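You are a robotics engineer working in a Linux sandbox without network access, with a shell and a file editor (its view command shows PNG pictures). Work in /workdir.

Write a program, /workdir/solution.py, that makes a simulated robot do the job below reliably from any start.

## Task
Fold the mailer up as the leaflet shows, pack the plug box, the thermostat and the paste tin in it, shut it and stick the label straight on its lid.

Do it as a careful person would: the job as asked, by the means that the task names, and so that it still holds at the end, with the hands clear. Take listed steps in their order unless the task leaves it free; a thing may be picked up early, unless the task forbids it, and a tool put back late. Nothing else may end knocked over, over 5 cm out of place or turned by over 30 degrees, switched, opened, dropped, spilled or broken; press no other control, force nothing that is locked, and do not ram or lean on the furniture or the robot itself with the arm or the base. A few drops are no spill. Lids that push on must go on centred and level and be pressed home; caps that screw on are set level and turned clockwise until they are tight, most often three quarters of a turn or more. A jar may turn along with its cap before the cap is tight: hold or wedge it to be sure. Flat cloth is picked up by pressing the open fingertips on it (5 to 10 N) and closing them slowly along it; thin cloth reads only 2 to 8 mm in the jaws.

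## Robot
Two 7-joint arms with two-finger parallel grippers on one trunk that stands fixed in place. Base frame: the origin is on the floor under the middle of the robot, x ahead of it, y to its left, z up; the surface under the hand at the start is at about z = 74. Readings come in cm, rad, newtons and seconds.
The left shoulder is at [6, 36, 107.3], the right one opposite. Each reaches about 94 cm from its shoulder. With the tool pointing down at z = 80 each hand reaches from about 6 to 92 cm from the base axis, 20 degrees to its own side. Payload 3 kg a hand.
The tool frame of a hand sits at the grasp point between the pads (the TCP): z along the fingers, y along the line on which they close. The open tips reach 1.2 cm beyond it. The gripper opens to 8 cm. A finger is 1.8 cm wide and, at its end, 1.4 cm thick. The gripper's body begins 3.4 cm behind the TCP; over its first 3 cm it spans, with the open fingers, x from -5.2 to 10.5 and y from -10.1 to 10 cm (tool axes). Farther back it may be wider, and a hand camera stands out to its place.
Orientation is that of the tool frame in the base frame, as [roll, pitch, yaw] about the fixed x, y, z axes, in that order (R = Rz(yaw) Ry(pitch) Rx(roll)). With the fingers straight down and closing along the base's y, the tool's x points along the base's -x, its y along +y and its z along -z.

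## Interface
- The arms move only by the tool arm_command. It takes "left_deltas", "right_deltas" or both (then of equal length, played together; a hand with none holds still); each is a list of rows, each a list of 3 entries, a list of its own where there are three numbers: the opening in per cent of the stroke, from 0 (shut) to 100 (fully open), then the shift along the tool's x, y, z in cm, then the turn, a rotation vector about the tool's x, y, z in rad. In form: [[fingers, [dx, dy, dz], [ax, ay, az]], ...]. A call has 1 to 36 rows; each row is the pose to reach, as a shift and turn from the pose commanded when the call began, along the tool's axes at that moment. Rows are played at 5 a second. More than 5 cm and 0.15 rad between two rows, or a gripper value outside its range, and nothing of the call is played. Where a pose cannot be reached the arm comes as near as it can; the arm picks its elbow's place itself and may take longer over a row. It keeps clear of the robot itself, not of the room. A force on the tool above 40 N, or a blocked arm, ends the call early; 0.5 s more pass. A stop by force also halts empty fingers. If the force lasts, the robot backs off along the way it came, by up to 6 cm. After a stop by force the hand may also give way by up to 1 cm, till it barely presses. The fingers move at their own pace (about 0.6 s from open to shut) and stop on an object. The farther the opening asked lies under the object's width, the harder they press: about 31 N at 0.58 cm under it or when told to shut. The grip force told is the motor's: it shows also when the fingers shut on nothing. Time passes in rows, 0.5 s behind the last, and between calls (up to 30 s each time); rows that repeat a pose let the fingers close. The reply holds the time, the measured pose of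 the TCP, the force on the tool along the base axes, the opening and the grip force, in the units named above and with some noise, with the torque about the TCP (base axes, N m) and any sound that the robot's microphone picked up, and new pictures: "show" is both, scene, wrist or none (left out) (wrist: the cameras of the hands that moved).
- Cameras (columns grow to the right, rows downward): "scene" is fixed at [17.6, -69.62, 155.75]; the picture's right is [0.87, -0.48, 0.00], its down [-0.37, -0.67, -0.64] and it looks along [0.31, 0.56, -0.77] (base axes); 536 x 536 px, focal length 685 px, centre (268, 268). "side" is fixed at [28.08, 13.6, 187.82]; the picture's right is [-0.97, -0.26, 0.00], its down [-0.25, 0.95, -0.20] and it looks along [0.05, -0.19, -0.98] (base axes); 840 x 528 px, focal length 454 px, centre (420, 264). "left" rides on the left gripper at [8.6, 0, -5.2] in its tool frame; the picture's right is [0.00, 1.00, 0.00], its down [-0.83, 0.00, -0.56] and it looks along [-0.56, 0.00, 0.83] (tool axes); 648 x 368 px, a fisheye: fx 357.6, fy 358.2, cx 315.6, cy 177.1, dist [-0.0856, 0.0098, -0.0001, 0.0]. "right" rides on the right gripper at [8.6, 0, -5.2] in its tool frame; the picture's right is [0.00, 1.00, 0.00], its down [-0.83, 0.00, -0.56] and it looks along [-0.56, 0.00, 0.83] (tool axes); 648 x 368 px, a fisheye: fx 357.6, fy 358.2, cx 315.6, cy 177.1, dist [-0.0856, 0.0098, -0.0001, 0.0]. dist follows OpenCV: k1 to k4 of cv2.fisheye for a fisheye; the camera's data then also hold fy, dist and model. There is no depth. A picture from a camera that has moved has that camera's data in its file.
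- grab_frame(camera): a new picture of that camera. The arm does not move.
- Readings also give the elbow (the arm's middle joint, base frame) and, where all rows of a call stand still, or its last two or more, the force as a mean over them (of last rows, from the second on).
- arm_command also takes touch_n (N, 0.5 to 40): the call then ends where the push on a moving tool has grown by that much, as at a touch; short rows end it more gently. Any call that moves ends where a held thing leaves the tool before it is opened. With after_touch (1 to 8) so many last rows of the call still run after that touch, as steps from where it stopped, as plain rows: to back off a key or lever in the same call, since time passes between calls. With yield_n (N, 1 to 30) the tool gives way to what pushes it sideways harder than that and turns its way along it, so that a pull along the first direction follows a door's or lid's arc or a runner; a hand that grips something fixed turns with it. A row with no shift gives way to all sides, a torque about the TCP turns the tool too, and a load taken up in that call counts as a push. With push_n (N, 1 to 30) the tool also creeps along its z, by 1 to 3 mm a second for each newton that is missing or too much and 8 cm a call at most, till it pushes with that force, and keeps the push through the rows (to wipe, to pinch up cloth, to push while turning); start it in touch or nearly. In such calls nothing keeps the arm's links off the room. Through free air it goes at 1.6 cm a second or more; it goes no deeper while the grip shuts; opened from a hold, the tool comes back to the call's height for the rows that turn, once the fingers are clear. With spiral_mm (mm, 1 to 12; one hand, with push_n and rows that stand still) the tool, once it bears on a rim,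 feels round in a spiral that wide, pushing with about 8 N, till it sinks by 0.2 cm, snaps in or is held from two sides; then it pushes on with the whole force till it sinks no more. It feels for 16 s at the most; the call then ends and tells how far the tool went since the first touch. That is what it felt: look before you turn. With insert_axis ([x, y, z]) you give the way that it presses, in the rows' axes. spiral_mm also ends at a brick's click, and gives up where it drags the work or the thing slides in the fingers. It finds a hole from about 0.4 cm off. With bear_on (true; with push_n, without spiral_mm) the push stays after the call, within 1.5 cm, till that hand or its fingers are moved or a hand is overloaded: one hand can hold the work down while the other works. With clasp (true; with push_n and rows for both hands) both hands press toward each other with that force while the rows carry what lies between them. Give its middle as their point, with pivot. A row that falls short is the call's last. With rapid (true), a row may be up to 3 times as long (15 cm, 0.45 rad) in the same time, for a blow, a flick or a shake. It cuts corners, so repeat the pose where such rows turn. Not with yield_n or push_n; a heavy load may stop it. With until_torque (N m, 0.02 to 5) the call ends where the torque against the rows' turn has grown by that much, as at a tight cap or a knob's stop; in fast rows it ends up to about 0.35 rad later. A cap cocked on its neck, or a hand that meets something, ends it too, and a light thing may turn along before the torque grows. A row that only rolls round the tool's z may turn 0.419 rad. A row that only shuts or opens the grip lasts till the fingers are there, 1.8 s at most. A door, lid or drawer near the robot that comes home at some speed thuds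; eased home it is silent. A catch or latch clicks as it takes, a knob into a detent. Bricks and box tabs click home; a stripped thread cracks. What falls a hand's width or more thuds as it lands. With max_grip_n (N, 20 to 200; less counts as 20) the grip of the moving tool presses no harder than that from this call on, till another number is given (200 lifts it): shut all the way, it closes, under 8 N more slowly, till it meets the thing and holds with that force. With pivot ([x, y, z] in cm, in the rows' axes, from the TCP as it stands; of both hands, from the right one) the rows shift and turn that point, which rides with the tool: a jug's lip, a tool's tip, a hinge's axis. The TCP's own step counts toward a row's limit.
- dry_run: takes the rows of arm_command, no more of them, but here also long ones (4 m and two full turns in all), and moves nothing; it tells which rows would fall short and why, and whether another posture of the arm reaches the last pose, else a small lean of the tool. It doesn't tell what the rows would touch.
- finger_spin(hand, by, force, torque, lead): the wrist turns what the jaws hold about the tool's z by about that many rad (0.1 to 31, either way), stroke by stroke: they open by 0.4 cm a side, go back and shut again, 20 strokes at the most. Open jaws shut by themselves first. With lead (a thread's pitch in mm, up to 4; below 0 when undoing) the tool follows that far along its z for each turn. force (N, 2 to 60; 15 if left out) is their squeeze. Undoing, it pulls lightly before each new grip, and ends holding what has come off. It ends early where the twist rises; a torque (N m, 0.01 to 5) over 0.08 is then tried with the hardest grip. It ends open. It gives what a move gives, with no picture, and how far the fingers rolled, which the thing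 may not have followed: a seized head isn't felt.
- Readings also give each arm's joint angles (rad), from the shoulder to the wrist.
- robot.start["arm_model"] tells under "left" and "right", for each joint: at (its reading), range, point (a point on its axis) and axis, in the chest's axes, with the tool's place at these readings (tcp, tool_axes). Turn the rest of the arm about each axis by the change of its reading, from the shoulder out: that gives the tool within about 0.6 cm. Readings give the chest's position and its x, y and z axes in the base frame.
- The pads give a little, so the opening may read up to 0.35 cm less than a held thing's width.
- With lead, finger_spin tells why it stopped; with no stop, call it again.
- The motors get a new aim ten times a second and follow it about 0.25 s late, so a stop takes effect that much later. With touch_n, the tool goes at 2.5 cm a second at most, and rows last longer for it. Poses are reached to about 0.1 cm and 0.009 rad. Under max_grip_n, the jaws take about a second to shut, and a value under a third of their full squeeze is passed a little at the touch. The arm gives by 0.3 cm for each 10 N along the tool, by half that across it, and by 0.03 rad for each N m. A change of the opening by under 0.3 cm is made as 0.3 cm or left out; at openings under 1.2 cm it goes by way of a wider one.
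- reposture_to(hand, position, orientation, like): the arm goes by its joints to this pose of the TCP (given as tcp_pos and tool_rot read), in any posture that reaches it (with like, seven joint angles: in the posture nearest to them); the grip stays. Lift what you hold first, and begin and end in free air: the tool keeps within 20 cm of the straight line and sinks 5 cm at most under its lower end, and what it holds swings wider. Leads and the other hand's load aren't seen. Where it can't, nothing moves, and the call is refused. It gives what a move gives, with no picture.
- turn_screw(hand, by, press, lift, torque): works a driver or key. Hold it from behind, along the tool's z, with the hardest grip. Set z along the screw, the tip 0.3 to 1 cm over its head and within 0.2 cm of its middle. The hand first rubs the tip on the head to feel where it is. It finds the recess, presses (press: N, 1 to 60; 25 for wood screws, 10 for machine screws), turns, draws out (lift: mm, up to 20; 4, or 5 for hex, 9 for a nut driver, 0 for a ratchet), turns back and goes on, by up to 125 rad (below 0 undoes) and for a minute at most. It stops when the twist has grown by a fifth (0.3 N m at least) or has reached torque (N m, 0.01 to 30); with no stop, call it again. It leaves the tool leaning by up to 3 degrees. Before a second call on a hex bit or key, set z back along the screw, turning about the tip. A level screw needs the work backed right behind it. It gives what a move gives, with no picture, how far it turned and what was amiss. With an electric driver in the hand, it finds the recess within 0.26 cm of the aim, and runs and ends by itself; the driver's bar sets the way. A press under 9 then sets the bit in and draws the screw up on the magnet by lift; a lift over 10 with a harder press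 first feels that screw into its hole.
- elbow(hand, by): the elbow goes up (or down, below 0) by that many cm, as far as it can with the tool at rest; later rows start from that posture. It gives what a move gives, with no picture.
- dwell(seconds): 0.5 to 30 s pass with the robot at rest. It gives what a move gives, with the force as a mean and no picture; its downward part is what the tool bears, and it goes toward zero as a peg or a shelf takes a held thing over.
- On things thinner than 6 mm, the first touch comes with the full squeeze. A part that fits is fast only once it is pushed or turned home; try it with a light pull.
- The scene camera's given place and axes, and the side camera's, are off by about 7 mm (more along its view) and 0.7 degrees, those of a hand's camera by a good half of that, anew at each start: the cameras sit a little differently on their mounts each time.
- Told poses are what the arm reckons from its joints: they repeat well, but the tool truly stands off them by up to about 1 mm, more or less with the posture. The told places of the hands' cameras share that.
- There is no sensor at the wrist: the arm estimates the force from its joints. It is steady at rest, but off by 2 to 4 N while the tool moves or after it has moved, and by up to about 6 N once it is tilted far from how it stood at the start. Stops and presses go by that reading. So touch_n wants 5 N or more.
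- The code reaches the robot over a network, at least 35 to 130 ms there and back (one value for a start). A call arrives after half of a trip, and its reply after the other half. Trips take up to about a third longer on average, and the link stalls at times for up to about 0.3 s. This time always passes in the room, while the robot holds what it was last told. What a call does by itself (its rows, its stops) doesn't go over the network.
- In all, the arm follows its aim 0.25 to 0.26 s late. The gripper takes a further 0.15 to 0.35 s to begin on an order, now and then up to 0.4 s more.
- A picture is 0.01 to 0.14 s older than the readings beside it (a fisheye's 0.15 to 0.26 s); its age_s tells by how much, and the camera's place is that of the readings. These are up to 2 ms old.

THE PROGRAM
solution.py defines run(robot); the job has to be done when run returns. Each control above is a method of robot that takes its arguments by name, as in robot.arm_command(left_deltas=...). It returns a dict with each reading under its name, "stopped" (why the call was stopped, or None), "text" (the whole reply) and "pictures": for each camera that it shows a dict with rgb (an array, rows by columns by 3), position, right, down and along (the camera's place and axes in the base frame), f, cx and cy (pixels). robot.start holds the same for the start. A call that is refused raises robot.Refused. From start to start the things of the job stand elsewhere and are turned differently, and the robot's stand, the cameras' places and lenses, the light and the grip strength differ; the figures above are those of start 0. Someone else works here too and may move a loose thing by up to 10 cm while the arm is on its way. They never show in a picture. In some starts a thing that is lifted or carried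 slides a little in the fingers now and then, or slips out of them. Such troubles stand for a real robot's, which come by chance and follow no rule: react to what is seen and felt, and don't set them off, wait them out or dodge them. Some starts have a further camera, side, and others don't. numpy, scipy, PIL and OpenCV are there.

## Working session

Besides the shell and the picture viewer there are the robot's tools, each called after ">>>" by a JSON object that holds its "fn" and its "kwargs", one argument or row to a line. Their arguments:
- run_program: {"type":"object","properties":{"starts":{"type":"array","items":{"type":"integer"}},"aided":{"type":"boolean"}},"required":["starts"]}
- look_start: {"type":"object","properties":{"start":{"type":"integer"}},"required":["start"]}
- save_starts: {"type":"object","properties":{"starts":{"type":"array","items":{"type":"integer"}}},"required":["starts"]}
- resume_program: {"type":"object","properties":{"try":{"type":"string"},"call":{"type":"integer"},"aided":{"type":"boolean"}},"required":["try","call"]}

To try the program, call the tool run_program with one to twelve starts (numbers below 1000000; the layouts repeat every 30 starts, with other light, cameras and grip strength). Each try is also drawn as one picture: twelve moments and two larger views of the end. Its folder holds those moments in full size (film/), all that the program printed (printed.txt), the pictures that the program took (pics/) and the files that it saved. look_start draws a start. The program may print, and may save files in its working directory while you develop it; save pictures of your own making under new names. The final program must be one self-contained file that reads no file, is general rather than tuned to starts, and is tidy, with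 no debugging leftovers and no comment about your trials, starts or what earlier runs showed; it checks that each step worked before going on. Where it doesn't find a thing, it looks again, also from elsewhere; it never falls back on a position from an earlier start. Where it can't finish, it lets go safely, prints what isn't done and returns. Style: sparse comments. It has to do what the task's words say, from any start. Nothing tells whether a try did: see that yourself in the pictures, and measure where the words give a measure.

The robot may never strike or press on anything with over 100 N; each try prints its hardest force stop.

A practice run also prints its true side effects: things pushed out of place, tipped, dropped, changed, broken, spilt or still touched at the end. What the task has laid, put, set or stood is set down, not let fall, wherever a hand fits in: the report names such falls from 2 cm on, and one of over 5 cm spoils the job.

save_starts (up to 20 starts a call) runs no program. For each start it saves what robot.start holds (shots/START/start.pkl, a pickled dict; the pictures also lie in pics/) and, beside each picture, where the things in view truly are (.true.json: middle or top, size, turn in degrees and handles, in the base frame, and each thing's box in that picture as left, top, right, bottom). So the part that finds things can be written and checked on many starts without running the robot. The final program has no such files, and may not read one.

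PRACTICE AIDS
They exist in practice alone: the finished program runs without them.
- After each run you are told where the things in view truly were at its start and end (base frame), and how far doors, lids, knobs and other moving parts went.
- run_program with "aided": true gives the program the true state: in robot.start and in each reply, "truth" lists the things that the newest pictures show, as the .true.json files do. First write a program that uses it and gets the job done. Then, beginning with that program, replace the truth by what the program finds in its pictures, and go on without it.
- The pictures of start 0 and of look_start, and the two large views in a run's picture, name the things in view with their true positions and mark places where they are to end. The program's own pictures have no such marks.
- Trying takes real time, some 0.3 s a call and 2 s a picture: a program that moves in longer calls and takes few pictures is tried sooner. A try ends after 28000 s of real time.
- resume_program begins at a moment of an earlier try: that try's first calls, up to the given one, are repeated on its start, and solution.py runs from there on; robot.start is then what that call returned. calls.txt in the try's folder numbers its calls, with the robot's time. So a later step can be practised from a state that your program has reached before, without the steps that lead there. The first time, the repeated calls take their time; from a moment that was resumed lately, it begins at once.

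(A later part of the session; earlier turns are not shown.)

>>> {"fn": "run_program", "kwargs": {
  "starts": [34,39,40,41,42,43,45,46,47,48,49,50],
  "aided": true
}}

```text
start 34: the program ran to its end; ended at 1271 s after 721 calls; force stops 3, the hardest at 40 N; side effects: none; picture: runs/111_start34/film.png
truly, at the start (base frame, cm): mailer middle [44.1, -4.6, 74.1], turned -106.0 degrees; plug box middle [44.7, 38.1, 74.9], turned 103.0 degrees; mailer inside top [44.5, -4.7, 74.3], turned -106.0 degrees; thermostat middle [64.5, 21.7, 76.2], turned 6.0 degrees; paste tin middle [64.5, 36.7, 75.2], turned 150.0 degrees; label middle [61.1, -30.7, 81.5], turned -75.0 degrees; mailer right lid wing middle [59.1, -20.1, 74.1], turned to 0.0 degrees (shut 90.0, open 0.0); mailer lid middle [62.0, -9.9, 74.1], turned to -0.0 degrees (shut 90.0, open 0.0); mailer back wall middle [53.2, -7.3, 74.1], turned to -0.0 degrees (shut 90.0, open 0.0); mailer right back ear middle [49.7, -18.5, 74.1], turned to 0.0 degrees (shut 90.0, open 0.0); label feeder middle [63.6, -30.0, 77.7], turned -75.0 degrees; mailer tuck flap middle [70.5, -12.3, 74.1], turned to -0.0 degrees (shut 90.0, open 0.0); mailer left lid wing middle [65.1, 0.3, 74.1], turned to 0.0 degrees (shut 90.0, open 0.0); mailer right outer wall middle [40.6, -16.7, 74.1], turned to 0.0 degrees (shut 90.0, open 0.0); mailer left back ear middle [56.3, 4.0, 74.1], turned to 0.0 degrees (shut 90.0, open 0.0); mailer right wall top middle [39.6, -20.2, 74.1], turned to 0.0 degrees (shut 90.0, open 0.0)
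truly, at the end (base frame, cm): label middle [46.8, 4.1, 80.6], turned -88.0 degrees; mailer left wall top middle [46.4, 15.1, 80.7], turned to 89.7 degrees (shut 90.0, open 0.0); label feeder middle [63.6, -30.0, 77.7], turned -75.0 degrees; mailer left outer wall middle [46.4, 15.4, 77.4], turned to 89.6 degrees (shut 90.0, open 0.0); mailer left lid wing middle [46.5, 14.3, 78.0], turned to 89.1 degrees (shut 90.0, open 0.0); mailer left inner wall middle [46.4, 14.7, 77.5], turned to 89.6 degrees (shut 90.0, open 0.0)
truly, parts that move: mailer right lid wing turns from 90 (shut) to 0 (open) degrees: 0 at the start, -0.1 to 148.6 on the way, 89.1 at the end; mailer lid turns from 90 (shut) to 0 (open) degrees: -0 at the start, -27.5 to 91.5 on the way, 91.5 at the end; mailer back wall turns from 90 (shut) to 0 (open) degrees: -0 at the start, -0 to 91.2 on the way, 90.6 at the end; mailer right back ear turns from 90 (shut) to 0 (open) degrees: 0 at the start, -0.1 to 140.6 on the way, 90 at the end; mailer tuck flap turns from 90 (shut) to 0 (open) degrees: -0 at the start, -0 to 120.5 on the way, 88.1 at the end; mailer left lid wing turns from 90 (shut) to 0 (open) degrees: 0 at the start, 0 to 148.8 on the way, 89.1 at the end; mailer right outer wall turns from 90 (shut) to 0 (open) degrees: 0 at the start, 0 to 90.4 on the way, 89.6 at the end; mailer left back ear turns from 90 (shut) to 0 (open) degrees: 0 at the start, 0 to 139 on the way, 89.5 at the end

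start 39: the program ran to its end; ended at 1233 s after 689 calls; force stops 1, the hardest at 40 N; side effects: none; picture: runs/111_start39/film.png
truly, at the start (base frame, cm): mailer middle [58.9, 11.3, 74.1], turned -60.0 degrees; plug box middle [51.0, 44.1, 74.9], turned -50.0 degrees; mailer inside top [59.2, 11.5, 74.3], turned -60.0 degrees; thermostat middle [74.9, 40.2, 76.2], turned 169.0 degrees; paste tin middle [61.2, 36.8, 75.2], turned -172.0 degrees; label middle [68.0, -23.1, 81.5], turned -74.0 degrees; mailer left inner wall middle [48.9, 28.3, 74.1], turned to 0.0 degrees (shut 90.0, open 0.0); mailer left wall top middle [50.7, 25.3, 74.1], turned to 0.0 degrees (shut 90.0, open 0.0); mailer right front ear middle [56.8, -3.5, 74.1], turned to -0.0 degrees (shut 90.0, open 0.0); mailer right outer wall middle [65.3, 0.5, 74.1], turned to 0.0 degrees (shut 90.0, open 0.0); mailer right wall top middle [67.1, -2.6, 74.1], turned to 0.0 degrees (shut 90.0, open 0.0); mailer left back ear middle [60.9, 26.2, 74.1], turned to 0.0 degrees (shut 90.0, open 0.0); mailer left outer wall middle [52.5, 22.2, 74.1], turned to 0.0 degrees (shut 90.0, open 0.0); mailer right inner wall middle [68.9, -5.7, 74.1], turned to 0.0 degrees (shut 90.0, open 0.0); mailer front wall middle [50.8, 6.6, 74.1], turned to 0.0 degrees (shut 90.0, open 0.0); mailer left lid wing middle [69.6, 30.0, 74.1], turned to 0.0 degrees (shut 90.0, open 0.0)
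truly, at the end (base frame, cm): label middle [53.5, 10.3, 80.6], turned -89.0 degrees; mailer left wall top middle [53.5, 21.1, 80.7], turned to 88.8 degrees (shut 90.0, open 0.0); mailer left outer wall middle [53.5, 21.4, 77.4], turned to 89.6 degrees (shut 90.0, open 0.0); mailer left lid wing middle [53.6, 20.3, 78.0], turned to 89.1 degrees (shut 90.0, open 0.0); mailer left inner wall middle [53.5, 20.7, 77.5], turned to 90.6 degrees (shut 90.0, open 0.0); mailer lid middle [53.5, 12.1, 80.4], turned to 91.5 degrees (shut 90.0, open 0.0); mailer front wall middle [47.3, 12.1, 77.4], turned to 89.6 degrees (shut 90.0, open 0.0); mailer tuck flap middle [47.6, 12.1, 77.3], turned to 88.1 degrees (shut 90.0, open 0.0)
truly, parts that move: mailer left inner wall turns from 90 (shut) to 0 (open) degrees: 0 at the start, 0 to 108.2 on the way, 90.6 at the end; mailer left wall top turns from 90 (shut) to 0 (open) degrees: 0 at the start, 0 to 97.6 on the way, 88.8 at the end; mailer right front ear turns from 90 (shut) to 0 (open) degrees: -0 at the start, -1.6 to 142.5 on the way, 89.5 at the end; mailer right outer wall turns from 90 (shut) to 0 (open) degrees: 0 at the start, 0 to 90.4 on the way, 89.6 at the end; mailer right wall top turns from 90 (shut) to 0 (open) degrees: 0 at the start, 0 to 97.8 on the way, 90.7 at the end; mailer left back ear turns from 90 (shut) to 0 (open) degrees: 0 at the start, 0 to 138.8 on the way, 90 at the end; mailer left outer wall turns from 90 (shut) to 0 (open) degrees: 0 at the start, 0 to 90.4 on the way, 89.6 at the end; mailer right inner wall turns from 90 (shut) to 0 (open) degrees: 0 at the start, 0 to 97.8 on the way, 88.7 at the end

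start 40: the program ran to its end; ended at 1241 s after 696 calls; force stops 1, the hardest at 40 N; side effects: none; picture: runs/111_start40/film.png
truly, at the start (base frame, cm): mailer middle [54.4, 13.6, 74.1], turned -79.0 degrees; plug box middle [46.6, 46.3, 74.9], turned 147.0 degrees; mailer inside top [54.8, 13.7, 74.3], turned -79.0 degrees; thermostat middle [70.9, 54.0, 76.2], turned 139.0 degrees; paste tin middle [79.1, 30.5, 75.2], turned 91.0 degrees; label middle [68.0, -19.0, 81.5], turned -87.0 degrees; mailer right front ear middle [47.5, 0.4, 74.1], turned to -0.0 degrees (shut 90.0, open 0.0); mailer left inner wall middle [50.8, 33.0, 74.1], turned to 0.0 degrees (shut 90.0, open 0.0); mailer left front ear middle [43.2, 23.5, 74.1], turned to -0.0 degrees (shut 90.0, open 0.0); mailer right wall top middle [57.4, -2.3, 74.1], turned to 0.0 degrees (shut 90.0, open 0.0); mailer right inner wall middle [58.0, -5.8, 74.1], turned to 0.0 degrees (shut 90.0, open 0.0); mailer right outer wall middle [56.7, 1.2, 74.1], turned to 0.0 degrees (shut 90.0, open 0.0); mailer left wall top middle [51.5, 29.5, 74.1], turned to 0.0 degrees (shut 90.0, open 0.0); mailer left outer wall middle [52.1, 26.0, 74.1], turned to 0.0 degrees (shut 90.0, open 0.0); mailer front wall middle [45.2, 11.9, 74.1], turned to 0.0 degrees (shut 90.0, open 0.0); mailer right back ear middle [65.7, 3.8, 74.1], turned to 0.0 degrees (shut 90.0, open 0.0)
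truly, at the end (base frame, cm): label middle [50.3, 14.2, 80.6], turned -90.0 degrees; mailer left wall top middle [49.8, 25.2, 80.6], turned to 90.8 degrees (shut 90.0, open 0.0); mailer left outer wall middle [49.8, 25.6, 77.4], turned to 89.6 degrees (shut 90.0, open 0.0); mailer left lid wing middle [49.9, 24.4, 78.0], turned to 89.5 degrees (shut 90.0, open 0.0); mailer left inner wall middle [49.8, 24.8, 77.4], turned to 88.6 degrees (shut 90.0, open 0.0); mailer lid middle [49.9, 16.2, 80.4], turned to 91.5 degrees (shut 90.0, open 0.0); mailer front wall middle [43.6, 16.2, 77.4], turned to 89.5 degrees (shut 90.0, open 0.0); mailer tuck flap middle [43.9, 16.2, 77.3], turned to 88.1 degrees (shut 90.0, open 0.0); mailer back wall middle [55.9, 16.2, 77.4], turned to 90.7 degrees (shut 90.0, open 0.0)
truly, parts that move: mailer right front ear turns from 90 (shut) to 0 (open) degrees: -0 at the start, -0.5 to 143.4 on the way, 89.5 at the end; mailer left inner wall turns from 90 (shut) to 0 (open) degrees: 0 at the start, 0 to 100.4 on the way, 88.6 at the end; mailer left front ear turns from 90 (shut) to 0 (open) degrees: -0 at the start, -0.5 to 144.2 on the way, 89.5 at the end; mailer right wall top turns from 90 (shut) to 0 (open) degrees: 0 at the start, 0 to 98.1 on the way, 91 at the end; mailer right inner wall turns from 90 (shut) to 0 (open) degrees: 0 at the start, 0 to 96.7 on the way, 88.3 at the end; mailer right outer wall turns from 90 (shut) to 0 (open) degrees: 0 at the start, 0 to 90.4 on the way, 89.6 at the end; mailer left wall top turns from 90 (shut) to 0 (open) degrees: 0 at the start, 0 to 98.1 on the way, 90.8 at the end; mailer left outer wall turns from 90 (shut) to 0 (open) degrees: 0 at the start, 0 to 90.4 on the way, 89.6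 at the end

start 41: the program ran to its end; ended at 1332 s after 737 calls; force stops 2, the hardest at 40 N; side effects: none; picture: runs/111_start41/film.png
truly, at the start (base frame, cm): mailer middle [69.6, 12.1, 74.1], turned 127.0 degrees; plug box middle [53.7, 35.0, 74.9], turned 54.0 degrees; mailer inside top [69.3, 11.8, 74.3], turned 127.0 degrees; thermostat middle [46.1, 22.6, 76.2], turned -25.0 degrees; paste tin middle [67.9, 43.4, 75.2], turned 96.0 degrees; label middle [70.1, -28.5, 81.5], turned -91.0 degrees; mailer right inner wall middle [57.8, 27.9, 74.1], turned to 0.0 degrees (shut 90.0, open 0.0); mailer right wall top middle [59.9, 25.0, 74.1], turned to 0.0 degrees (shut 90.0, open 0.0); mailer left lid wing middle [61.0, -7.6, 74.1], turned to 0.0 degrees (shut 90.0, open 0.0); mailer tuck flap middle [47.6, -4.4, 74.1], turned to -0.0 degrees (shut 90.0, open 0.0); mailer right outer wall middle [62.1, 22.2, 74.1], turned to 0.0 degrees (shut 90.0, open 0.0); mailer lid middle [54.7, 0.9, 74.1], turned to -0.0 degrees (shut 90.0, open 0.0); mailer right front ear middle [70.0, 27.0, 74.1], turned to -0.0 degrees (shut 90.0, open 0.0); mailer right back ear middle [55.1, 15.9, 74.1], turned to 0.0 degrees (shut 90.0, open 0.0); mailer left back ear middle [69.2, -2.9, 74.1], turned to 0.0 degrees (shut 90.0, open 0.0); label feeder middle [72.7, -28.5, 77.7], turned -91.0 degrees
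truly, at the end (base frame, cm): label middle [53.0, 5.9, 80.6], turned -88.0 degrees; mailer left wall top middle [52.7, 16.8, 80.7], turned to 89.0 degrees (shut 90.0, open 0.0); mailer left outer wall middle [52.7, 17.1, 77.4], turned to 89.6 degrees (shut 90.0, open 0.0); mailer left lid wing middle [52.9, 16.0, 78.0], turned to 89.2 degrees (shut 90.0, open 0.0); mailer left inner wall middle [52.7, 16.4, 77.5], turned to 90.3 degrees (shut 90.0, open 0.0)
truly, parts that move: mailer right inner wall turns from 90 (shut) to 0 (open) degrees: 0 at the start, -0.1 to 95 on the way, 88.2 at the end; mailer right wall top turns from 90 (shut) to 0 (open) degrees: 0 at the start, 0 to 98 on the way, 91.2 at the end; mailer left lid wing turns from 90 (shut) to 0 (open) degrees: 0 at the start, 0 to 150.9 on the way, 89.2 at the end; mailer tuck flap turns from 90 (shut) to 0 (open) degrees: -0 at the start, -0.6 to 122.6 on the way, 88.1 at the end; mailer right outer wall turns from 90 (shut) to 0 (open) degrees: 0 at the start, -0.3 to 90.4 on the way, 89.6 at the end; mailer lid turns from 90 (shut) to 0 (open) degrees: -0 at the start, -28.4 to 91.5 on the way, 91.5 at the end; mailer right front ear turns from 90 (shut) to 0 (open) degrees: -0 at the start, -3.6 to 142.4 on the way, 89.5 at the end; mailer right back ear turns from 90 (shut) to 0 (open) degrees: 0 at the start, -0.1 to 138.7 on the way, 89.5 at the end

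start 42: the program ran to its end; ended at 1321 s after 710 calls; force stops 0; side effects: none; picture: runs/111_start42/film.png
truly, at the start (base frame, cm): mailer middle [57.7, 12.8, 74.1], turned -144.0 degrees; plug box middle [51.2, 32.0, 74.9], turned -166.0 degrees; mailer inside top [58.0, 12.5, 74.3], turned -144.0 degrees; thermostat middle [61.8, 40.0, 76.2], turned -161.0 degrees; paste tin middle [47.9, 49.8, 75.2], turned -31.0 degrees; label middle [59.8, -26.8, 81.5], turned -106.0 degrees; mailer right back ear middle [53.6, -1.6, 74.1], turned to 0.0 degrees (shut 90.0, open 0.0); mailer right lid wing middle [60.1, -8.6, 74.1], turned to 0.0 degrees (shut 90.0, open 0.0); mailer back wall middle [63.2, 5.2, 74.1], turned to -0.0 degrees (shut 90.0, open 0.0); mailer lid middle [68.6, -2.3, 74.1], turned to -0.0 degrees (shut 90.0, open 0.0); mailer right outer wall middle [47.5, 5.4, 74.1], turned to 0.0 degrees (shut 90.0, open 0.0); mailer right wall top middle [44.6, 3.3, 74.1], turned to 0.0 degrees (shut 90.0, open 0.0); mailer right inner wall middle [41.7, 1.3, 74.1], turned to 0.0 degrees (shut 90.0, open 0.0); mailer tuck flap middle [73.8, -9.5, 74.1], turned to -0.0 degrees (shut 90.0, open 0.0); label feeder middle [62.3, -27.5, 77.7], turned -106.0 degrees; mailer front wall middle [52.3, 20.4, 74.1], turned to 0.0 degrees (shut 90.0, open 0.0)
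truly, at the end (base frame, cm): label middle [53.0, 15.2, 80.6], turned -89.0 degrees; mailer left wall top middle [52.5, 26.0, 80.6], turned to 90.5 degrees (shut 90.0, open 0.0); mailer left outer wall middle [52.5, 26.3, 77.4], turned to 89.6 degrees (shut 90.0, open 0.0); mailer left lid wing middle [52.6, 25.2, 78.0], turned to 89.1 degrees (shut 90.0, open 0.0); mailer left inner wall middle [52.5, 25.6, 77.4], turned to 88.8 degrees (shut 90.0, open 0.0); mailer lid middle [52.7, 17.0, 80.4], turned to 91.5 degrees (shut 90.0, open 0.0); label feeder middle [62.3, -27.5, 77.7], turned -106.0 degrees; mailer front wall middle [46.4, 16.9, 77.4], turned to 89.6 degrees (shut 90.0, open 0.0); mailer tuck flap middle [46.7, 16.9, 77.3], turned to 88.1 degrees (shut 90.0, open 0.0)
truly, parts that move: mailer right back ear turns from 90 (shut) to 0 (open) degrees: 0 at the start, 0 to 140.8 on the way, 89.5 at the end; mailer right lid wing turns from 90 (shut) to 0 (open) degrees: 0 at the start, 0 to 150.2 on the way, 89.1 at the end; mailer back wall turns from 90 (shut) to 0 (open) degrees: -0 at the start, -0 to 91.2 on the way, 90.6 at the end; mailer lid turns from 90 (shut) to 0 (open) degrees: -0 at the start, -28.6 to 91.5 on the way, 91.5 at the end; mailer right outer wall turns from 90 (shut) to 0 (open) degrees: 0 at the start, -0.2 to 90.4 on the way, 89.6 at the end; mailer right wall top turns from 90 (shut) to 0 (open) degrees: 0 at the start, 0 to 98.2 on the way, 90.8 at the end; mailer right inner wall turns from 90 (shut) to 0 (open) degrees: 0 at the start, 0 to 103.7 on the way, 88.6 at the end; mailer tuck flap turns from 90 (shut) to 0 (open) degrees: -0 at the start, -0.2 to 120.4 on the way, 88.1 at the end

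start 43: the program ran to its end; ended at 1204 s after 662 calls; force stops 1, the hardest at 40 N; side effects: none; picture: runs/111_start43/film.png
truly, at the start (base frame, cm): mailer middle [59.2, 5.0, 74.1], turned -65.0 degrees; plug box middle [71.7, 37.7, 74.9], turned 78.0 degrees; mailer inside top [59.5, 5.2, 74.3], turned -65.0 degrees; thermostat middle [63.3, 28.4, 76.2], turned -1.0 degrees; paste tin middle [52.0, 37.8, 75.2], turned 170.0 degrees; label middle [70.8, -22.8, 81.5], turned -56.0 degrees; mailer front wall middle [50.7, 1.0, 74.1], turned to 0.0 degrees (shut 90.0, open 0.0); mailer right front ear middle [55.8, -9.6, 74.1], turned to -0.0 degrees (shut 90.0, open 0.0); mailer right outer wall middle [64.5, -6.4, 74.1], turned to 0.0 degrees (shut 90.0, open 0.0); mailer left front ear middle [45.8, 11.7, 74.1], turned to -0.0 degrees (shut 90.0, open 0.0); mailer right wall top middle [66.0, -9.6, 74.1], turned to 0.0 degrees (shut 90.0, open 0.0); mailer right inner wall middle [67.6, -12.8, 74.1], turned to 0.0 degrees (shut 90.0, open 0.0); mailer left outer wall middle [53.8, 16.4, 74.1], turned to 0.0 degrees (shut 90.0, open 0.0); mailer back wall middle [67.7, 9.0, 74.1], turned to -0.0 degrees (shut 90.0, open 0.0); mailer right back ear middle [72.5, -1.7, 74.1], turned to 0.0 degrees (shut 90.0, open 0.0); label feeder middle [73.0, -21.3, 77.7], turned -56.0 degrees
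truly, at the end (base frame, cm): label middle [52.6, 9.5, 80.6], turned -88.0 degrees; mailer left wall top middle [52.5, 20.7, 80.7], turned to 90.3 degrees (shut 90.0, open 0.0); mailer left outer wall middle [52.5, 21.1, 77.4], turned to 89.6 degrees (shut 90.0, open 0.0); mailer left lid wing middle [52.6, 20.0, 78.0], turned to 89.1 degrees (shut 90.0, open 0.0); mailer left inner wall middle [52.5, 20.4, 77.4], turned to 89.1 degrees (shut 90.0, open 0.0); mailer lid middle [52.9, 11.7, 80.4], turned to 91.5 degrees (shut 90.0, open 0.0); mailer front wall middle [46.6, 11.5, 77.4], turned to 89.5 degrees (shut 90.0, open 0.0)
truly, parts that move: mailer front wall turns from 90 (shut) to 0 (open) degrees: 0 at the start, 0 to 136 on the way, 89.5 at the end; mailer right front ear turns from 90 (shut) to 0 (open) degrees: -0 at the start, -3.1 to 142 on the way, 89.5 at the end; mailer right outer wall turns from 90 (shut) to 0 (open) degrees: 0 at the start, -0.2 to 90.4 on the way, 89.6 at the end; mailer left front ear turns from 90 (shut) to 0 (open) degrees: -0 at the start, -3.1 to 143.6 on the way, 89.5 at the end; mailer right wall top turns from 90 (shut) to 0 (open) degrees: 0 at the start, 0 to 95.9 on the way, 89.6 at the end; mailer right inner wall turns from 90 (shut) to 0 (open) degrees: 0 at the start, 0 to 110.6 on the way, 89.8 at the end; mailer left outer wall turns from 90 (shut) to 0 (open) degrees: 0 at the start, 0 to 90.4 on the way, 89.6 at the end; mailer back wall turns from 90 (shut) to 0 (open) degrees: -0 at the start, -0 to 91.2 on the way, 90.6 at the end

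start 45: the program ran to its end; ended at 1311 s after 733 calls; force stops 4, the hardest at 40 N; side effects: none; picture: runs/111_start45/film.png
truly, at the start (base frame, cm): mailer middle [54.0, -5.3, 74.1], turned -83.0 degrees; plug box middle [47.8, 32.8, 74.9], turned -22.0 degrees; mailer inside top [54.4, -5.2, 74.3], turned -83.0 degrees; thermostat middle [82.0, 23.6, 76.2], turned 160.0 degrees; paste tin middle [58.5, 25.8, 75.2], turned 167.0 degrees; label middle [64.7, -35.7, 81.5], turned -121.0 degrees; mailer right inner wall middle [56.4, -24.9, 74.1], turned to 0.0 degrees (shut 90.0, open 0.0); label feeder middle [66.9, -37.0, 77.7], turned -121.0 degrees; mailer right wall top middle [56.0, -21.4, 74.1], turned to 0.0 degrees (shut 90.0, open 0.0); mailer right outer wall middle [55.5, -17.8, 74.1], turned to 0.0 degrees (shut 90.0, open 0.0); mailer right back ear middle [64.6, -15.8, 74.1], turned to 0.0 degrees (shut 90.0, open 0.0); mailer left inner wall middle [51.6, 14.3, 74.1], turned to 0.0 degrees (shut 90.0, open 0.0); mailer left wall top middle [52.1, 10.8, 74.1], turned to 0.0 degrees (shut 90.0, open 0.0); mailer right front ear middle [46.2, -18.1, 74.1], turned to -0.0 degrees (shut 90.0, open 0.0); mailer right lid wing middle [73.9, -13.6, 74.1], turned to 0.0 degrees (shut 90.0, open 0.0); mailer left outer wall middle [52.5, 7.2, 74.1], turned to 0.0 degrees (shut 90.0, open 0.0)
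truly, at the end (base frame, cm): label middle [51.4, 3.9, 80.7], turned -88.0 degrees; mailer left wall top middle [51.4, 15.0, 80.7], turned to 88.6 degrees (shut 90.0, open 0.0); label feeder middle [66.9, -37.0, 77.7], turned -120.0 degrees; mailer left outer wall middle [51.3, 15.3, 77.4], turned to 89.6 degrees (shut 90.0, open 0.0); mailer left lid wing middle [51.5, 14.2, 78.0], turned to 89.1 degrees (shut 90.0, open 0.0); mailer left inner wall middle [51.4, 14.6, 77.5], turned to 90.8 degrees (shut 90.0, open 0.0)
truly, parts that move: mailer right inner wall turns from 90 (shut) to 0 (open) degrees: 0 at the start, -0.1 to 104.9 on the way, 88.9 at the end; mailer right wall top turns from 90 (shut) to 0 (open) degrees: 0 at the start, 0 to 96.9 on the way, 90.5 at the end; mailer right outer wall turns from 90 (shut) to 0 (open) degrees: 0 at the start, -0.1 to 90.4 on the way, 89.6 at the end; mailer right back ear turns from 90 (shut) to 0 (open) degrees: 0 at the start, 0 to 139.7 on the way, 89.5 at the end; mailer left inner wall turns from 90 (shut) to 0 (open) degrees: 0 at the start, 0 to 110.7 on the way, 90.8 at the end; mailer left wall top turns from 90 (shut) to 0 (open) degrees: 0 at the start, -0.1 to 97.7 on the way, 88.6 at the end; mailer right front ear turns from 90 (shut) to 0 (open) degrees: -0 at the start, -3.2 to 144.6 on the way, 89.5 at the end; mailer right lid wing turns from 90 (shut) to 0 (open) degrees: 0 at the start, 0 to 148.9 on the way, 89.1 at the end

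start 46: the program ran to its end; ended at 1314 s after 690 calls; force stops 2, the hardest at 40 N; side effects: none; picture: runs/111_start46/film.png
truly, at the start (base frame, cm): mailer middle [51.2, 4.1, 74.1], turned -101.0 degrees; plug box middle [51.7, 35.8, 74.9], turned 155.0 degrees; mailer inside top [51.6, 4.1, 74.3], turned -101.0 degrees; thermostat middle [74.6, 27.9, 76.2], turned 159.0 degrees; paste tin middle [50.9, 51.5, 75.2], turned 101.0 degrees; label middle [66.2, -21.6, 81.5], turned -102.0 degrees; mailer left front ear middle [44.3, 17.4, 74.1], turned to -0.0 degrees (shut 90.0, open 0.0); mailer left inner wall middle [54.9, 23.5, 74.1], turned to 0.0 degrees (shut 90.0, open 0.0); mailer right outer wall middle [48.8, -8.2, 74.1], turned to 0.0 degrees (shut 90.0, open 0.0); mailer left wall top middle [54.3, 20.0, 74.1], turned to 0.0 degrees (shut 90.0, open 0.0); mailer right front ear middle [39.8, -5.6, 74.1], turned to -0.0 degrees (shut 90.0, open 0.0); mailer right wall top middle [48.1, -11.8, 74.1], turned to 0.0 degrees (shut 90.0, open 0.0); mailer front wall middle [42.0, 5.9, 74.1], turned to 0.0 degrees (shut 90.0, open 0.0); mailer left outer wall middle [53.6, 16.5, 74.1], turned to 0.0 degrees (shut 90.0, open 0.0); mailer right back ear middle [58.0, -9.2, 74.1], turned to 0.0 degrees (shut 90.0, open 0.0); mailer back wall middle [60.4, 2.3, 74.1], turned to -0.0 degrees (shut 90.0, open 0.0)
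truly, at the end (base frame, cm): label middle [52.9, 13.6, 80.6], turned -90.0 degrees; mailer left wall top middle [53.0, 24.5, 80.7], turned to 90.0 degrees (shut 90.0, open 0.0); mailer left outer wall middle [53.0, 24.8, 77.4], turned to 89.6 degrees (shut 90.0, open 0.0); mailer left lid wing middle [53.1, 23.7, 78.0], turned to 89.1 degrees (shut 90.0, open 0.0); mailer left inner wall middle [53.0, 24.1, 77.4], turned to 89.3 degrees (shut 90.0, open 0.0); mailer lid middle [53.1, 15.4, 80.4], turned to 91.5 degrees (shut 90.0, open 0.0); mailer front wall middle [46.8, 15.5, 77.4], turned to 89.5 degrees (shut 90.0, open 0.0); mailer tuck flap middle [47.1, 15.5, 77.3], turned to 88.1 degrees (shut 90.0, open 0.0); mailer back wall middle [59.1, 15.4, 77.4], turned to 90.6 degrees (shut 90.0, open 0.0)
truly, parts that move: mailer left front ear turns from 90 (shut) to 0 (open) degrees: -0 at the start, -1.1 to 143.4 on the way, 89.5 at the end; mailer left inner wall turns from 90 (shut) to 0 (open) degrees: 0 at the start, 0 to 104.7 on the way, 89.3 at the end; mailer right outer wall turns from 90 (shut) to 0 (open) degrees: 0 at the start, 0 to 90.4 on the way, 89.6 at the end; mailer left wall top turns from 90 (shut) to 0 (open) degrees: 0 at the start, 0 to 98.1 on the way, 90 at the end; mailer right front ear turns from 90 (shut) to 0 (open) degrees: -0 at the start, -1.1 to 143.3 on the way, 89.5 at the end; mailer right wall top turns from 90 (shut) to 0 (open) degrees: 0 at the start, 0 to 97.7 on the way, 90.8 at the end; mailer front wall turns from 90 (shut) to 0 (open) degrees: 0 at the start, 0 to 134.8 on the way, 89.5 at the end; mailer left outer wall turns from 90 (shut) to 0 (open) degrees: 0 at the start, 0 to 90.4 on the way, 89.6 at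 the end

start 47: the program ran to its end; ended at 1473 s after 828 calls; force stops 1, the hardest at 40 N; side effects: none; picture: runs/111_start47/film.png
truly, at the start (base frame, cm): mailer middle [65.0, 17.1, 74.1], turned 114.0 degrees; plug box middle [40.6, 37.4, 74.9], turned 97.0 degrees; mailer inside top [64.6, 16.9, 74.3], turned 114.0 degrees; thermostat middle [53.7, 47.5, 76.2], turned -62.0 degrees; paste tin middle [72.3, 50.7, 75.2], turned 118.0 degrees; label middle [53.8, -18.9, 81.5], turned -99.0 degrees; mailer left back ear middle [61.4, 2.6, 74.1], turned to 0.0 degrees (shut 90.0, open 0.0); mailer left lid wing middle [52.3, -0.3, 74.1], turned to 0.0 degrees (shut 90.0, open 0.0); mailer back wall middle [56.4, 13.2, 74.1], turned to -0.0 degrees (shut 90.0, open 0.0); mailer left outer wall middle [70.2, 5.6, 74.1], turned to 0.0 degrees (shut 90.0, open 0.0); mailer left wall top middle [71.7, 2.4, 74.1], turned to 0.0 degrees (shut 90.0, open 0.0); mailer lid middle [48.0, 9.4, 74.1], turned to -0.0 degrees (shut 90.0, open 0.0); mailer left inner wall middle [73.1, -0.8, 74.1], turned to 0.0 degrees (shut 90.0, open 0.0); label feeder middle [56.4, -19.3, 77.7], turned -99.0 degrees; mailer right inner wall middle [56.8, 35.1, 74.1], turned to 0.0 degrees (shut 90.0, open 0.0); mailer tuck flap middle [39.9, 5.7, 74.1], turned to -0.0 degrees (shut 90.0, open 0.0)
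truly, at the end (base frame, cm): label middle [52.0, 24.7, 80.6], turned -89.0 degrees; mailer left wall top middle [51.3, 35.3, 80.7], turned to 89.9 degrees (shut 90.0, open 0.0); mailer left lid wing middle [51.5, 34.5, 78.0], turned to 89.1 degrees (shut 90.0, open 0.0); mailer left outer wall middle [51.3, 35.6, 77.4], turned to 89.6 degrees (shut 90.0, open 0.0); mailer left inner wall middle [51.3, 34.9, 77.5], turned to 89.4 degrees (shut 90.0, open 0.0); mailer lid middle [51.6, 26.3, 80.4], turned to 91.5 degrees (shut 90.0, open 0.0); mailer front wall middle [45.3, 26.2, 77.4], turned to 89.5 degrees (shut 90.0, open 0.0); mailer tuck flap middle [45.6, 26.2, 77.3], turned to 88.1 degrees (shut 90.0, open 0.0); mailer back wall middle [57.6, 26.4, 77.4], turned to 90.7 degrees (shut 90.0, open 0.0); mailer right wall top middle [51.6, 17.2, 80.6], turned to 90.7 degrees (shut 90.0, open 0.0); mailer right lid wing middle [51.7, 18.0, 78.0], turned to 89.1 degrees (shut 90.0, open 0.0); mailer right inner wall middle [51.6, 17.6, 77.4], turned to 88.7 degrees (shut 90.0, open 0.0); label feeder middle [56.3, -19.3, 77.7], turned -99.0 degrees; mailer right outer wall middle [51.6, 16.9, 77.4], turned to 89.6 degrees (shut 90.0, open 0.0)
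truly, parts that move: mailer left back ear turns from 90 (shut) to 0 (open) degrees: 0 at the start, 0 to 138.2 on the way, 89.5 at the end; mailer left lid wing turns from 90 (shut) to 0 (open) degrees: 0 at the start, 0 to 147.4 on the way, 89.1 at the end; mailer back wall turns from 90 (shut) to 0 (open) degrees: -0 at the start, -0 to 91.2 on the way, 90.7 at the end; mailer left outer wall turns from 90 (shut) to 0 (open) degrees: 0 at the start, 0 to 90.4 on the way, 89.6 at the end; mailer left wall top turns from 90 (shut) to 0 (open) degrees: 0 at the start, 0 to 97.9 on the way, 89.9 at the end; mailer lid turns from 90 (shut) to 0 (open) degrees: -0 at the start, -26.8 to 91.5 on the way, 91.5 at the end; mailer left inner wall turns from 90 (shut) to 0 (open) degrees: 0 at the start, 0 to 110.7 on the way, 89.4 at the end; mailer right inner wall turns from 90 (shut) to 0 (open) degrees: 0 at the start, 0 to 102.7 on the way, 88.7 at the end

start 48: the program ran to its end; ended at 1399 s after 757 calls; force stops 3, the hardest at 40 N; side effects: none; picture: runs/111_start48/film.png
truly, at the start (base frame, cm): mailer middle [56.1, 9.5, 74.1], turned 133.0 degrees; plug box middle [45.2, 37.1, 74.9], turned -75.0 degrees; mailer inside top [55.8, 9.2, 74.3], turned 133.0 degrees; thermostat middle [71.9, 34.0, 76.2], turned 100.0 degrees; paste tin middle [53.9, 32.9, 75.2], turned -116.0 degrees; label middle [69.3, -35.1, 81.5], turned -52.0 degrees; mailer right inner wall middle [42.6, 23.9, 74.1], turned to 0.0 degrees (shut 90.0, open 0.0); mailer right wall top middle [45.0, 21.3, 74.1], turned to 0.0 degrees (shut 90.0, open 0.0); mailer right outer wall middle [47.5, 18.7, 74.1], turned to 0.0 degrees (shut 90.0, open 0.0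); mailer right front ear middle [54.8, 24.4, 74.1], turned to -0.0 degrees (shut 90.0, open 0.0); mailer lid middle [42.4, -3.2, 74.1], turned to -0.0 degrees (shut 90.0, open 0.0); mailer tuck flap middle [35.9, -9.3, 74.1], turned to -0.0 degrees (shut 90.0, open 0.0); mailer right back ear middle [41.3, 11.8, 74.1], turned to 0.0 degrees (shut 90.0, open 0.0); mailer right lid wing middle [35.1, 4.5, 74.1], turned to 0.0 degrees (shut 90.0, open 0.0); mailer back wall middle [49.2, 3.0, 74.1], turned to -0.0 degrees (shut 90.0, open 0.0); mailer left lid wing middle [49.6, -11.1, 74.1], turned to 0.0 degrees (shut 90.0, open 0.0)
truly, at the end (base frame, cm): label middle [52.1, 4.5, 80.6], turned -89.0 degrees; mailer left wall top middle [51.6, 15.2, 80.7], turned to 88.8 degrees (shut 90.0, open 0.0); mailer left outer wall middle [51.6, 15.5, 77.4], turned to 89.6 degrees (shut 90.0, open 0.0); mailer left lid wing middle [51.7, 14.4, 78.0], turned to 89.1 degrees (shut 90.0, open 0.0); mailer left inner wall middle [51.6, 14.8, 77.5], turned to 90.6 degrees (shut 90.0, open 0.0); label feeder middle [71.3, -33.5, 77.7], turned -52.0 degrees
truly, parts that move: mailer right inner wall turns from 90 (shut) to 0 (open) degrees: 0 at the start, 0 to 108.3 on the way, 89.5 at the end; mailer right wall top turns from 90 (shut) to 0 (open) degrees: 0 at the start, 0 to 97.7 on the way, 89.9 at the end; mailer right outer wall turns from 90 (shut) to 0 (open) degrees: 0 at the start, -0.1 to 90.4 on the way, 89.6 at the end; mailer right front ear turns from 90 (shut) to 0 (open) degrees: -0 at the start, -3.9 to 142.7 on the way, 89.5 at the end; mailer lid turns from 90 (shut) to 0 (open) degrees: -0 at the start, -29.7 to 91.5 on the way, 91.4 at the end;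 mailer tuck flap turns from 90 (shut) to 0 (open) degrees: -0 at the start, -0.2 to 123.5 on the way, 88.2 at the end; mailer right back ear turns from 90 (shut) to 0 (open) degrees: 0 at the start, -0.1 to 140.1 on the way, 89.5 at the end; mailer right lid wing turns from 90 (shut) to 0 (open) degrees: 0 at the start, -0.2 to 150 on the way, 89.1 at the end

start 49: the program ran to its end; ended at 1286 s after 715 calls; force stops 1, the hardest at 40 N; side effects: none; picture: runs/111_start49/film.png
truly, at the start (base frame, cm): mailer middle [44.8, 2.9, 74.1], turned -119.0 degrees; plug box middle [48.0, 37.7, 74.9], turned -90.0 degrees; mailer inside top [45.2, 2.7, 74.3], turned -119.0 degrees; thermostat middle [44.2, 25.7, 76.2], turned 87.0 degrees; paste tin middle [57.0, 41.9, 75.2], turned -62.0 degrees; label middle [54.5, -37.6, 81.5], turned -71.0 degrees; mailer right back ear middle [47.2, -11.9, 74.1], turned to 0.0 degrees (shut 90.0, open 0.0); mailer back wall middle [53.1, -1.7, 74.1], turned to -0.0 degrees (shut 90.0, open 0.0); mailer right outer wall middle [38.7, -8.1, 74.1], turned to 0.0 degrees (shut 90.0, open 0.0); mailer right lid wing middle [56.0, -15.5, 74.1], turned to 0.0 degrees (shut 90.0, open 0.0); mailer right wall top middle [36.9, -11.2, 74.1], turned to 0.0 degrees (shut 90.0, open 0.0); mailer lid middle [61.1, -6.2, 74.1], turned to -0.0 degrees (shut 90.0, open 0.0); mailer right inner wall middle [35.2, -14.3, 74.1], turned to 0.0 degrees (shut 90.0, open 0.0); mailer right front ear middle [31.0, -2.8, 74.1], turned to -0.0 degrees (shut 90.0, open 0.0); mailer front wall middle [36.7, 7.5, 74.1], turned to 0.0 degrees (shut 90.0, open 0.0); mailer left back ear middle [58.7, 8.6, 74.1], turned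 to 0.0 degrees (shut 90.0, open 0.0)
truly, at the end (base frame, cm): label middle [46.7, 4.5, 80.6], turned -88.0 degrees; label feeder middle [56.9, -36.7, 77.7], turned -71.0 degrees; mailer left wall top middle [46.1, 15.4, 80.6], turned to 90.8 degrees (shut 90.0, open 0.0); mailer left outer wall middle [46.1, 15.8, 77.4], turned to 89.6 degrees (shut 90.0, open 0.0); mailer left lid wing middle [46.3, 14.7, 78.0], turned to 89.1 degrees (shut 90.0, open 0.0); mailer left inner wall middle [46.2, 15.1, 77.4], turned to 88.6 degrees (shut 90.0, open 0.0)
truly, parts that move: mailer right back ear turns from 90 (shut) to 0 (open) degrees: 0 at the start, -0.1 to 140 on the way, 89.5 at the end; mailer back wall turns from 90 (shut) to 0 (open) degrees: -0 at the start, -0 to 91.2 on the way, 90.6 at the end; mailer right outer wall turns from 90 (shut) to 0 (open) degrees: 0 at the start, -0.1 to 90.4 on the way, 89.6 at the end; mailer right lid wing turns from 90 (shut) to 0 (open) degrees: 0 at the start, 0 to 149.2 on the way, 89.1 at the end; mailer right wall top turns from 90 (shut) to 0 (open) degrees: 0 at the start, 0 to 98 on the way, 90.7 at the end; mailer lid turns from 90 (shut) to 0 (open) degrees: -0 at the start, -30 to 91.5 on the way, 91.5 at the end; mailer right inner wall turns from 90 (shut) to 0 (open) degrees: 0 at the start, 0 to 104.5 on the way, 88.7 at the end; mailer right front ear turns from 90 (shut) to 0 (open) degrees: -0 at the start, -7.4 to 143 on the way, 89.5 at the end

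start 50: the program ran to its end; ended at 1309 s after 694 calls; force stops 0; side effects: none; picture: runs/111_start50/film.png
truly, at the start (base frame, cm): mailer middle [53.3, -0.4, 74.1], turned -65.0 degrees; plug box middle [56.5, 40.7, 74.9], turned -70.0 degrees; mailer inside top [53.7, -0.3, 74.3], turned -65.0 degrees; thermostat middle [38.4, 20.6, 76.2], turned -67.0 degrees; paste tin middle [59.1, 29.5, 75.2], turned 144.0 degrees; label middle [51.1, -37.4, 81.5], turned -73.0 degrees; mailer right inner wall middle [61.5, -18.4, 74.1], turned to 0.0 degrees (shut 90.0, open 0.0); mailer right wall top middle [60.1, -15.1, 74.1], turned to 0.0 degrees (shut 90.0, open 0.0); mailer right outer wall middle [58.6, -11.9, 74.1], turned to 0.0 degrees (shut 90.0, open 0.0); label feeder middle [53.6, -36.7, 77.7], turned -73.0 degrees; mailer right front ear middle [49.8, -15.0, 74.1], turned to -0.0 degrees (shut 90.0, open 0.0); mailer right back ear middle [66.6, -7.2, 74.1], turned to 0.0 degrees (shut 90.0, open 0.0); mailer right lid wing middle [74.8, -2.3, 74.1], turned to 0.0 degrees (shut 90.0, open 0.0); mailer front wall middle [44.8, -4.3, 74.1], turned to 0.0 degrees (shut 90.0, open 0.0); mailer back wall middle [61.9, 3.5, 74.1], turned to -0.0 degrees (shut 90.0, open 0.0); mailer left inner wall middle [45.1, 17.5, 74.1], turned to 0.0 degrees (shut 90.0, open 0.0)
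truly, at the end (base frame, cm): label middle [50.4, 6.6, 80.6], turned -89.0 degrees; label feeder middle [53.6, -36.7, 77.7], turned -73.0 degrees; mailer left wall top middle [50.3, 17.5, 80.6], turned to 90.6 degrees (shut 90.0, open 0.0); mailer left outer wall middle [50.3, 17.8, 77.4], turned to 89.6 degrees (shut 90.0, open 0.0); mailer left lid wing middle [50.4, 16.7, 78.0], turned to 89.1 degrees (shut 90.0, open 0.0); mailer left inner wall middle [50.3, 17.1, 77.4], turned to 88.7 degrees (shut 90.0, open 0.0); mailer lid middle [50.4, 8.5, 80.4], turned to 91.5 degrees (shut 90.0, open 0.0)
truly, parts that move: mailer right inner wall turns from 90 (shut) to 0 (open) degrees: 0 at the start, 0 to 102.4 on the way, 88.6 at the end; mailer right wall top turns from 90 (shut) to 0 (open) degrees: 0 at the start, 0 to 98 on the way, 90.8 at the end; mailer right outer wall turns from 90 (shut) to 0 (open) degrees: 0 at the start, -0.1 to 90.4 on the way, 89.6 at the end; mailer right front ear turns from 90 (shut) to 0 (open) degrees: -0 at the start, -4.4 to 144.2 on the way, 89.8 at the end; mailer right back ear turns from 90 (shut) to 0 (open) degrees: 0 at the start, 0 to 141 on the way, 89.5 at the end; mailer right lid wing turns from 90 (shut) to 0 (open) degrees: 0 at the start, -0.2 to 149.2 on the way, 89.1 at the end; mailer front wall turns from 90 (shut) to 0 (open) degrees: 0 at the start, 0 to 136.9 on the way, 89.5 at the end; mailer back wall turns from 90 (shut) to 0 (open) degrees: -0 at the start, -0 to 91.2 on the way, 90.7 at the end
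```

```bash
cd /workdir; cp -r src bak/src_111; for d in runs/111_*; do echo "== ${d#*start}: $(cat $d/printed.txt | head -2 | cut -c1-150) $(grep -E '^(landed|free)' $d/trace.txt | sed 's/tilt.*//' | tr '\n' ' ') $(grep stuck $d/trace.txt)"; grep -E 'missed|moved \[|blank moved|blocked|STOP|VISION|grips' $d/trace.txt | cut -c1-130 | tr '\n' ';'; echo; done; grep -h JOLT runs/111_*/trace.txt | awk '{print $NF, $2,$3}' | sort | uniq -c | sort -rn
```

```text
== 34:  landed [-0.05  1.03  1.9 ] yaw 0.1  free [ 0.01 -0.17 -0.2 ] yaw 0.1   >> stuck 0.84 [ 2.07 -0.01] 1.8
>> missed plug box upright True;>> item plug box moved [2.21 4.54] score 0.50;>> grips right [0.58];
== 39:  landed [-0.17  0.95  2.  ] yaw 0.8  free [-0.15 -0.15 -0.2 ] yaw 1.8   >> stuck 0.86 [2.   0.08] 2.3
>> grips right [0.22];
== 40:  landed [0.06 1.08 1.7 ] yaw -0.2  free [ 0.05 -0.02 -0.1 ] yaw -0.2   >> stuck 0.75 [2.07 0.32] 0.4
>> missed thermostat upright True;>> item thermostat moved [-6.25 -7.57] score 0.80;>> grips right [0.03];
== 41:  landed [-0.1   1.02  1.9 ] yaw 0.4  free [-0.14 -0.18 -0.2 ] yaw 0.4   >> stuck 0.88 [ 2. -0.] 2.0
>> grips right [0.22];
== 42:  landed [0.09 1.17 1.7 ] yaw -0.1  free [ 0.07 -0.03 -0.1 ] yaw -0.1   >> stuck 0.74 [1.82 0.27] 1.2
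>> missed paste tin upright True;>> item paste tin moved [-5.18 -2.61] score 0.88;>> grips right [0.55];
== 43:  landed [0.04 0.92 2.  ] yaw 0.1  free [ 0.1  -0.28 -0.2 ] yaw 0.1   >> stuck 0.79 [ 2.31 -0.23] 1.7
>> grips right [0.12];
== 45:  landed [-0.06  0.67  2.1 ] yaw 0.2  free [-0.   -0.63 -0.2 ] yaw 0.2   >> stuck 0.75 [ 2.17 -0.33] -0.1
>> grips right [0.7];
== 46:  landed [0.02 1.02 1.9 ] yaw 0.3  free [ 0.03 -0.18 -0.2 ] yaw 0.3   >> stuck 0.82 [ 2.07 -0.11] 2.1
>> grips right [0.21];
== 47:  landed [-0.06  1.12  1.7 ] yaw 0.8  free [-0.08 -0.08  0.  ] yaw -0.2   >> stuck 0.72 [1.58 0.29] 1.0
>> grips right [0.38];
== 48:  landed [-0.07  1.18  1.8 ] yaw -0.3  free [-0.1  -0.02 -0.2 ] yaw -0.3   >> stuck 0.78 [1.76 0.2 ] 0.9
>> item plug box moved [ 0.03 -1.82] score 0.70;>> item paste tin moved [  0.07 -12.07] score 0.82;>> grips right [0.14];
== 49:  landed [0.02 1.18 1.7 ] yaw 0.1  free [-0.02 -0.12 -0.1 ] yaw 0.1   >> stuck 0.81 [2.01 0.18] -0.0
>> missed thermostat upright True;>> item thermostat moved [6.5  2.25] score 0.87;>> grips left [1.25 1.   1.13];
== 50:  landed [-0.01  1.15  1.7 ] yaw 0.7  free [ 0.08 -0.05 -0.1 ] yaw 0.7   >> stuck 0.72 [ 2. -0.] 1.9
>> grips left [1.12 0.49];
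      6 set_front/pinch_card/grip set_front/pinch_card/grip 
      6 roll_side/latch_side/grip roll_side/latch_side/grip 
      4 fold_up/roll_side/latch_side fold_up/roll_side/latch_side 
      3 make_room/park/carry stopped in
      2 take_front/unhand/relax stopped in
      1 fold_up/lay_out/drag stopped in
```

```bash
cd /workdir; grep -H "park/carry" runs/111_*/trace.txt | cut -c1-260; head -12 runs/111_start48/trace.txt | cut -c1-200; grep -E "^(hard|above|pinned|pressed \[)" runs/111_start45/trace.txt | cut -c1-150;  grep -h "^hard" runs/111_*/trace.txt | cut -c1-60
```

```text
runs/111_start46/trace.txt:JOLT stopped in row 4 (left hand): the held thing left the tool; the commanded pose is now the measured one make_room/park/carry
runs/111_start48/trace.txt:JOLT stopped in row 12 (left hand): the held thing left the tool; the commanded pose is now the measured one make_room/park/carry
runs/111_start48/trace.txt:JOLT stopped in row 7 (left hand): the held thing left the tool; the commanded pose is now the measured one make_room/park/carry
JOLT stopped in row 12 (left hand): the held thing left the tool; the commanded pose is now the measured one make_room/park/carry
JOLT stopped in row 7 (left hand): the held thing left the tool; the commanded pose is now the measured one make_room/park/carry
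dragged: box [54.5 11.6] 158.8 z0.05 t0 |front=0 | l [10.25 -7.45 25.14] F[ 1  2 -2] w0.00
dragged: box [52.3 12.8] -173.1 z0.05 t0 |front=0 | l [  4.35 -10.23  25.18] F[ 1  2 -1] w0.00
dragged: box [49.3 12. ] -140.3 z0.05 t0 |front=0 | l [ -4.24 -10.38  25.18] F[ 2 -2 -3] w0.00
dragged: box [46.2  8.3] -99.7 z0.05 t0 |front=0 | l [-13.28  -4.73  25.2 ] F[-1  1 -1] w0.00 | r [16.65 10.87 25.18] F[ 0  0 -2] w0.00
dragged: box [44.5  7. ] -91.1 z0.05 t0 | | l [-17.31   4.8   25.17] F[0 0 0] w0.00 | r [16.99  7.62 25.17] F[ 1 -1 -1] w0.00
pinched: box [44.8  6.9] -90.0 z-0.05 t0 |front=70 | l [-1.95  2.62  1.72] F[ 0  0 21] w0.00 | r [ 6.17 -8.01  4.96] F[-1  2 -2] w0.27
L0: box [50.2  6.7] -90.0 z0.05 t0 |   moved -0.3 -0.1 0.0 err -0.13 0.05 0.2 share 0.97 fold_up
JOLT  set_front/pinch_card/grip
L1: box [50.5  6. ] -90.0 z0.05 t0 |front=82   moved -0.8 -0.3 0.2 err -0.10 -0.01 0.3 share 0.98 fold_up
L2: box [50.3  5.9] -90.0 z0.05 t0 |front=92 LFE=83   moved -0.2 0.2 0.3 err -0.10 0.08 -0.0 share 0.99 fold
pinned: box [50.5  6.1] -89.4 z-0.05 t0 |front=91 back=91 LO=11 RBE=93 RO=19 | l [-7.53 -5.23  3.16] F[-5 -6 23] w2.45 | r [8.91 2.12 4.35] F[ 3 -3 19
hard [-0.1   0.47  2.  ] yaw 0.0 tilt 15 [0. 4.] 0.05 0.0
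above [ 0.03  3.47 10.8 ] yaw 0.2 tilt 75 [ 5.3 16.3] 0.05 0.0
pinned [-0.06  0.67  2.1 ] yaw 0.2 tilt 14 [-0.2  4.4] 0.05 0.0
pressed [ 0.12 -0.52 -0.1 ] yaw -0.1 tilt 2 [-0.3  0. ] 0.0 0.0
hard [0.03 0.87 1.8 ] yaw 0.0 tilt 11 [0.  3.7] 0.05 0.0
hard [0.01 0.75 1.9 ] yaw 0.5 tilt 11 [0.  3.7] 0.04 0.0
hard [0.08 1.14 1.6 ] yaw 0.5 tilt 5 [0.  3.3] 0.04 0.0
hard [-0.05  0.98  1.8 ] yaw -0.5 tilt 9 [0.  3.5] 0.04 0.0
hard [-0.06  1.12  1.7 ] yaw 1.0 tilt 5 [0.  3.4] 0.04 0.0
hard [0.13 0.73 1.9 ] yaw -0.5 tilt 12 [0.  3.8] 0.04 0.0
hard [-0.1   0.47  2.  ] yaw 0.0 tilt 15 [0. 4.] 0.05 0.0
hard [-0.08  0.83  1.8 ] yaw 0.5 tilt 10 [0.  3.7] 0.06 0.0
hard [-0.12  1.19  1.6 ] yaw 1.0 tilt 4 [0.  3.3] 0.02 0.0
hard [-0.12  1.04  1.7 ] yaw -0.5 tilt 6 [0.  3.4] 0.04 0.0
hard [0.01 1.13 1.7 ] yaw -0.5 tilt 5 [0.  3.3] 8.0 0.04
hard [0.13 1.1  1.7 ] yaw 0.5 tilt 5 [0.  3.3] 7.99 0.03
```

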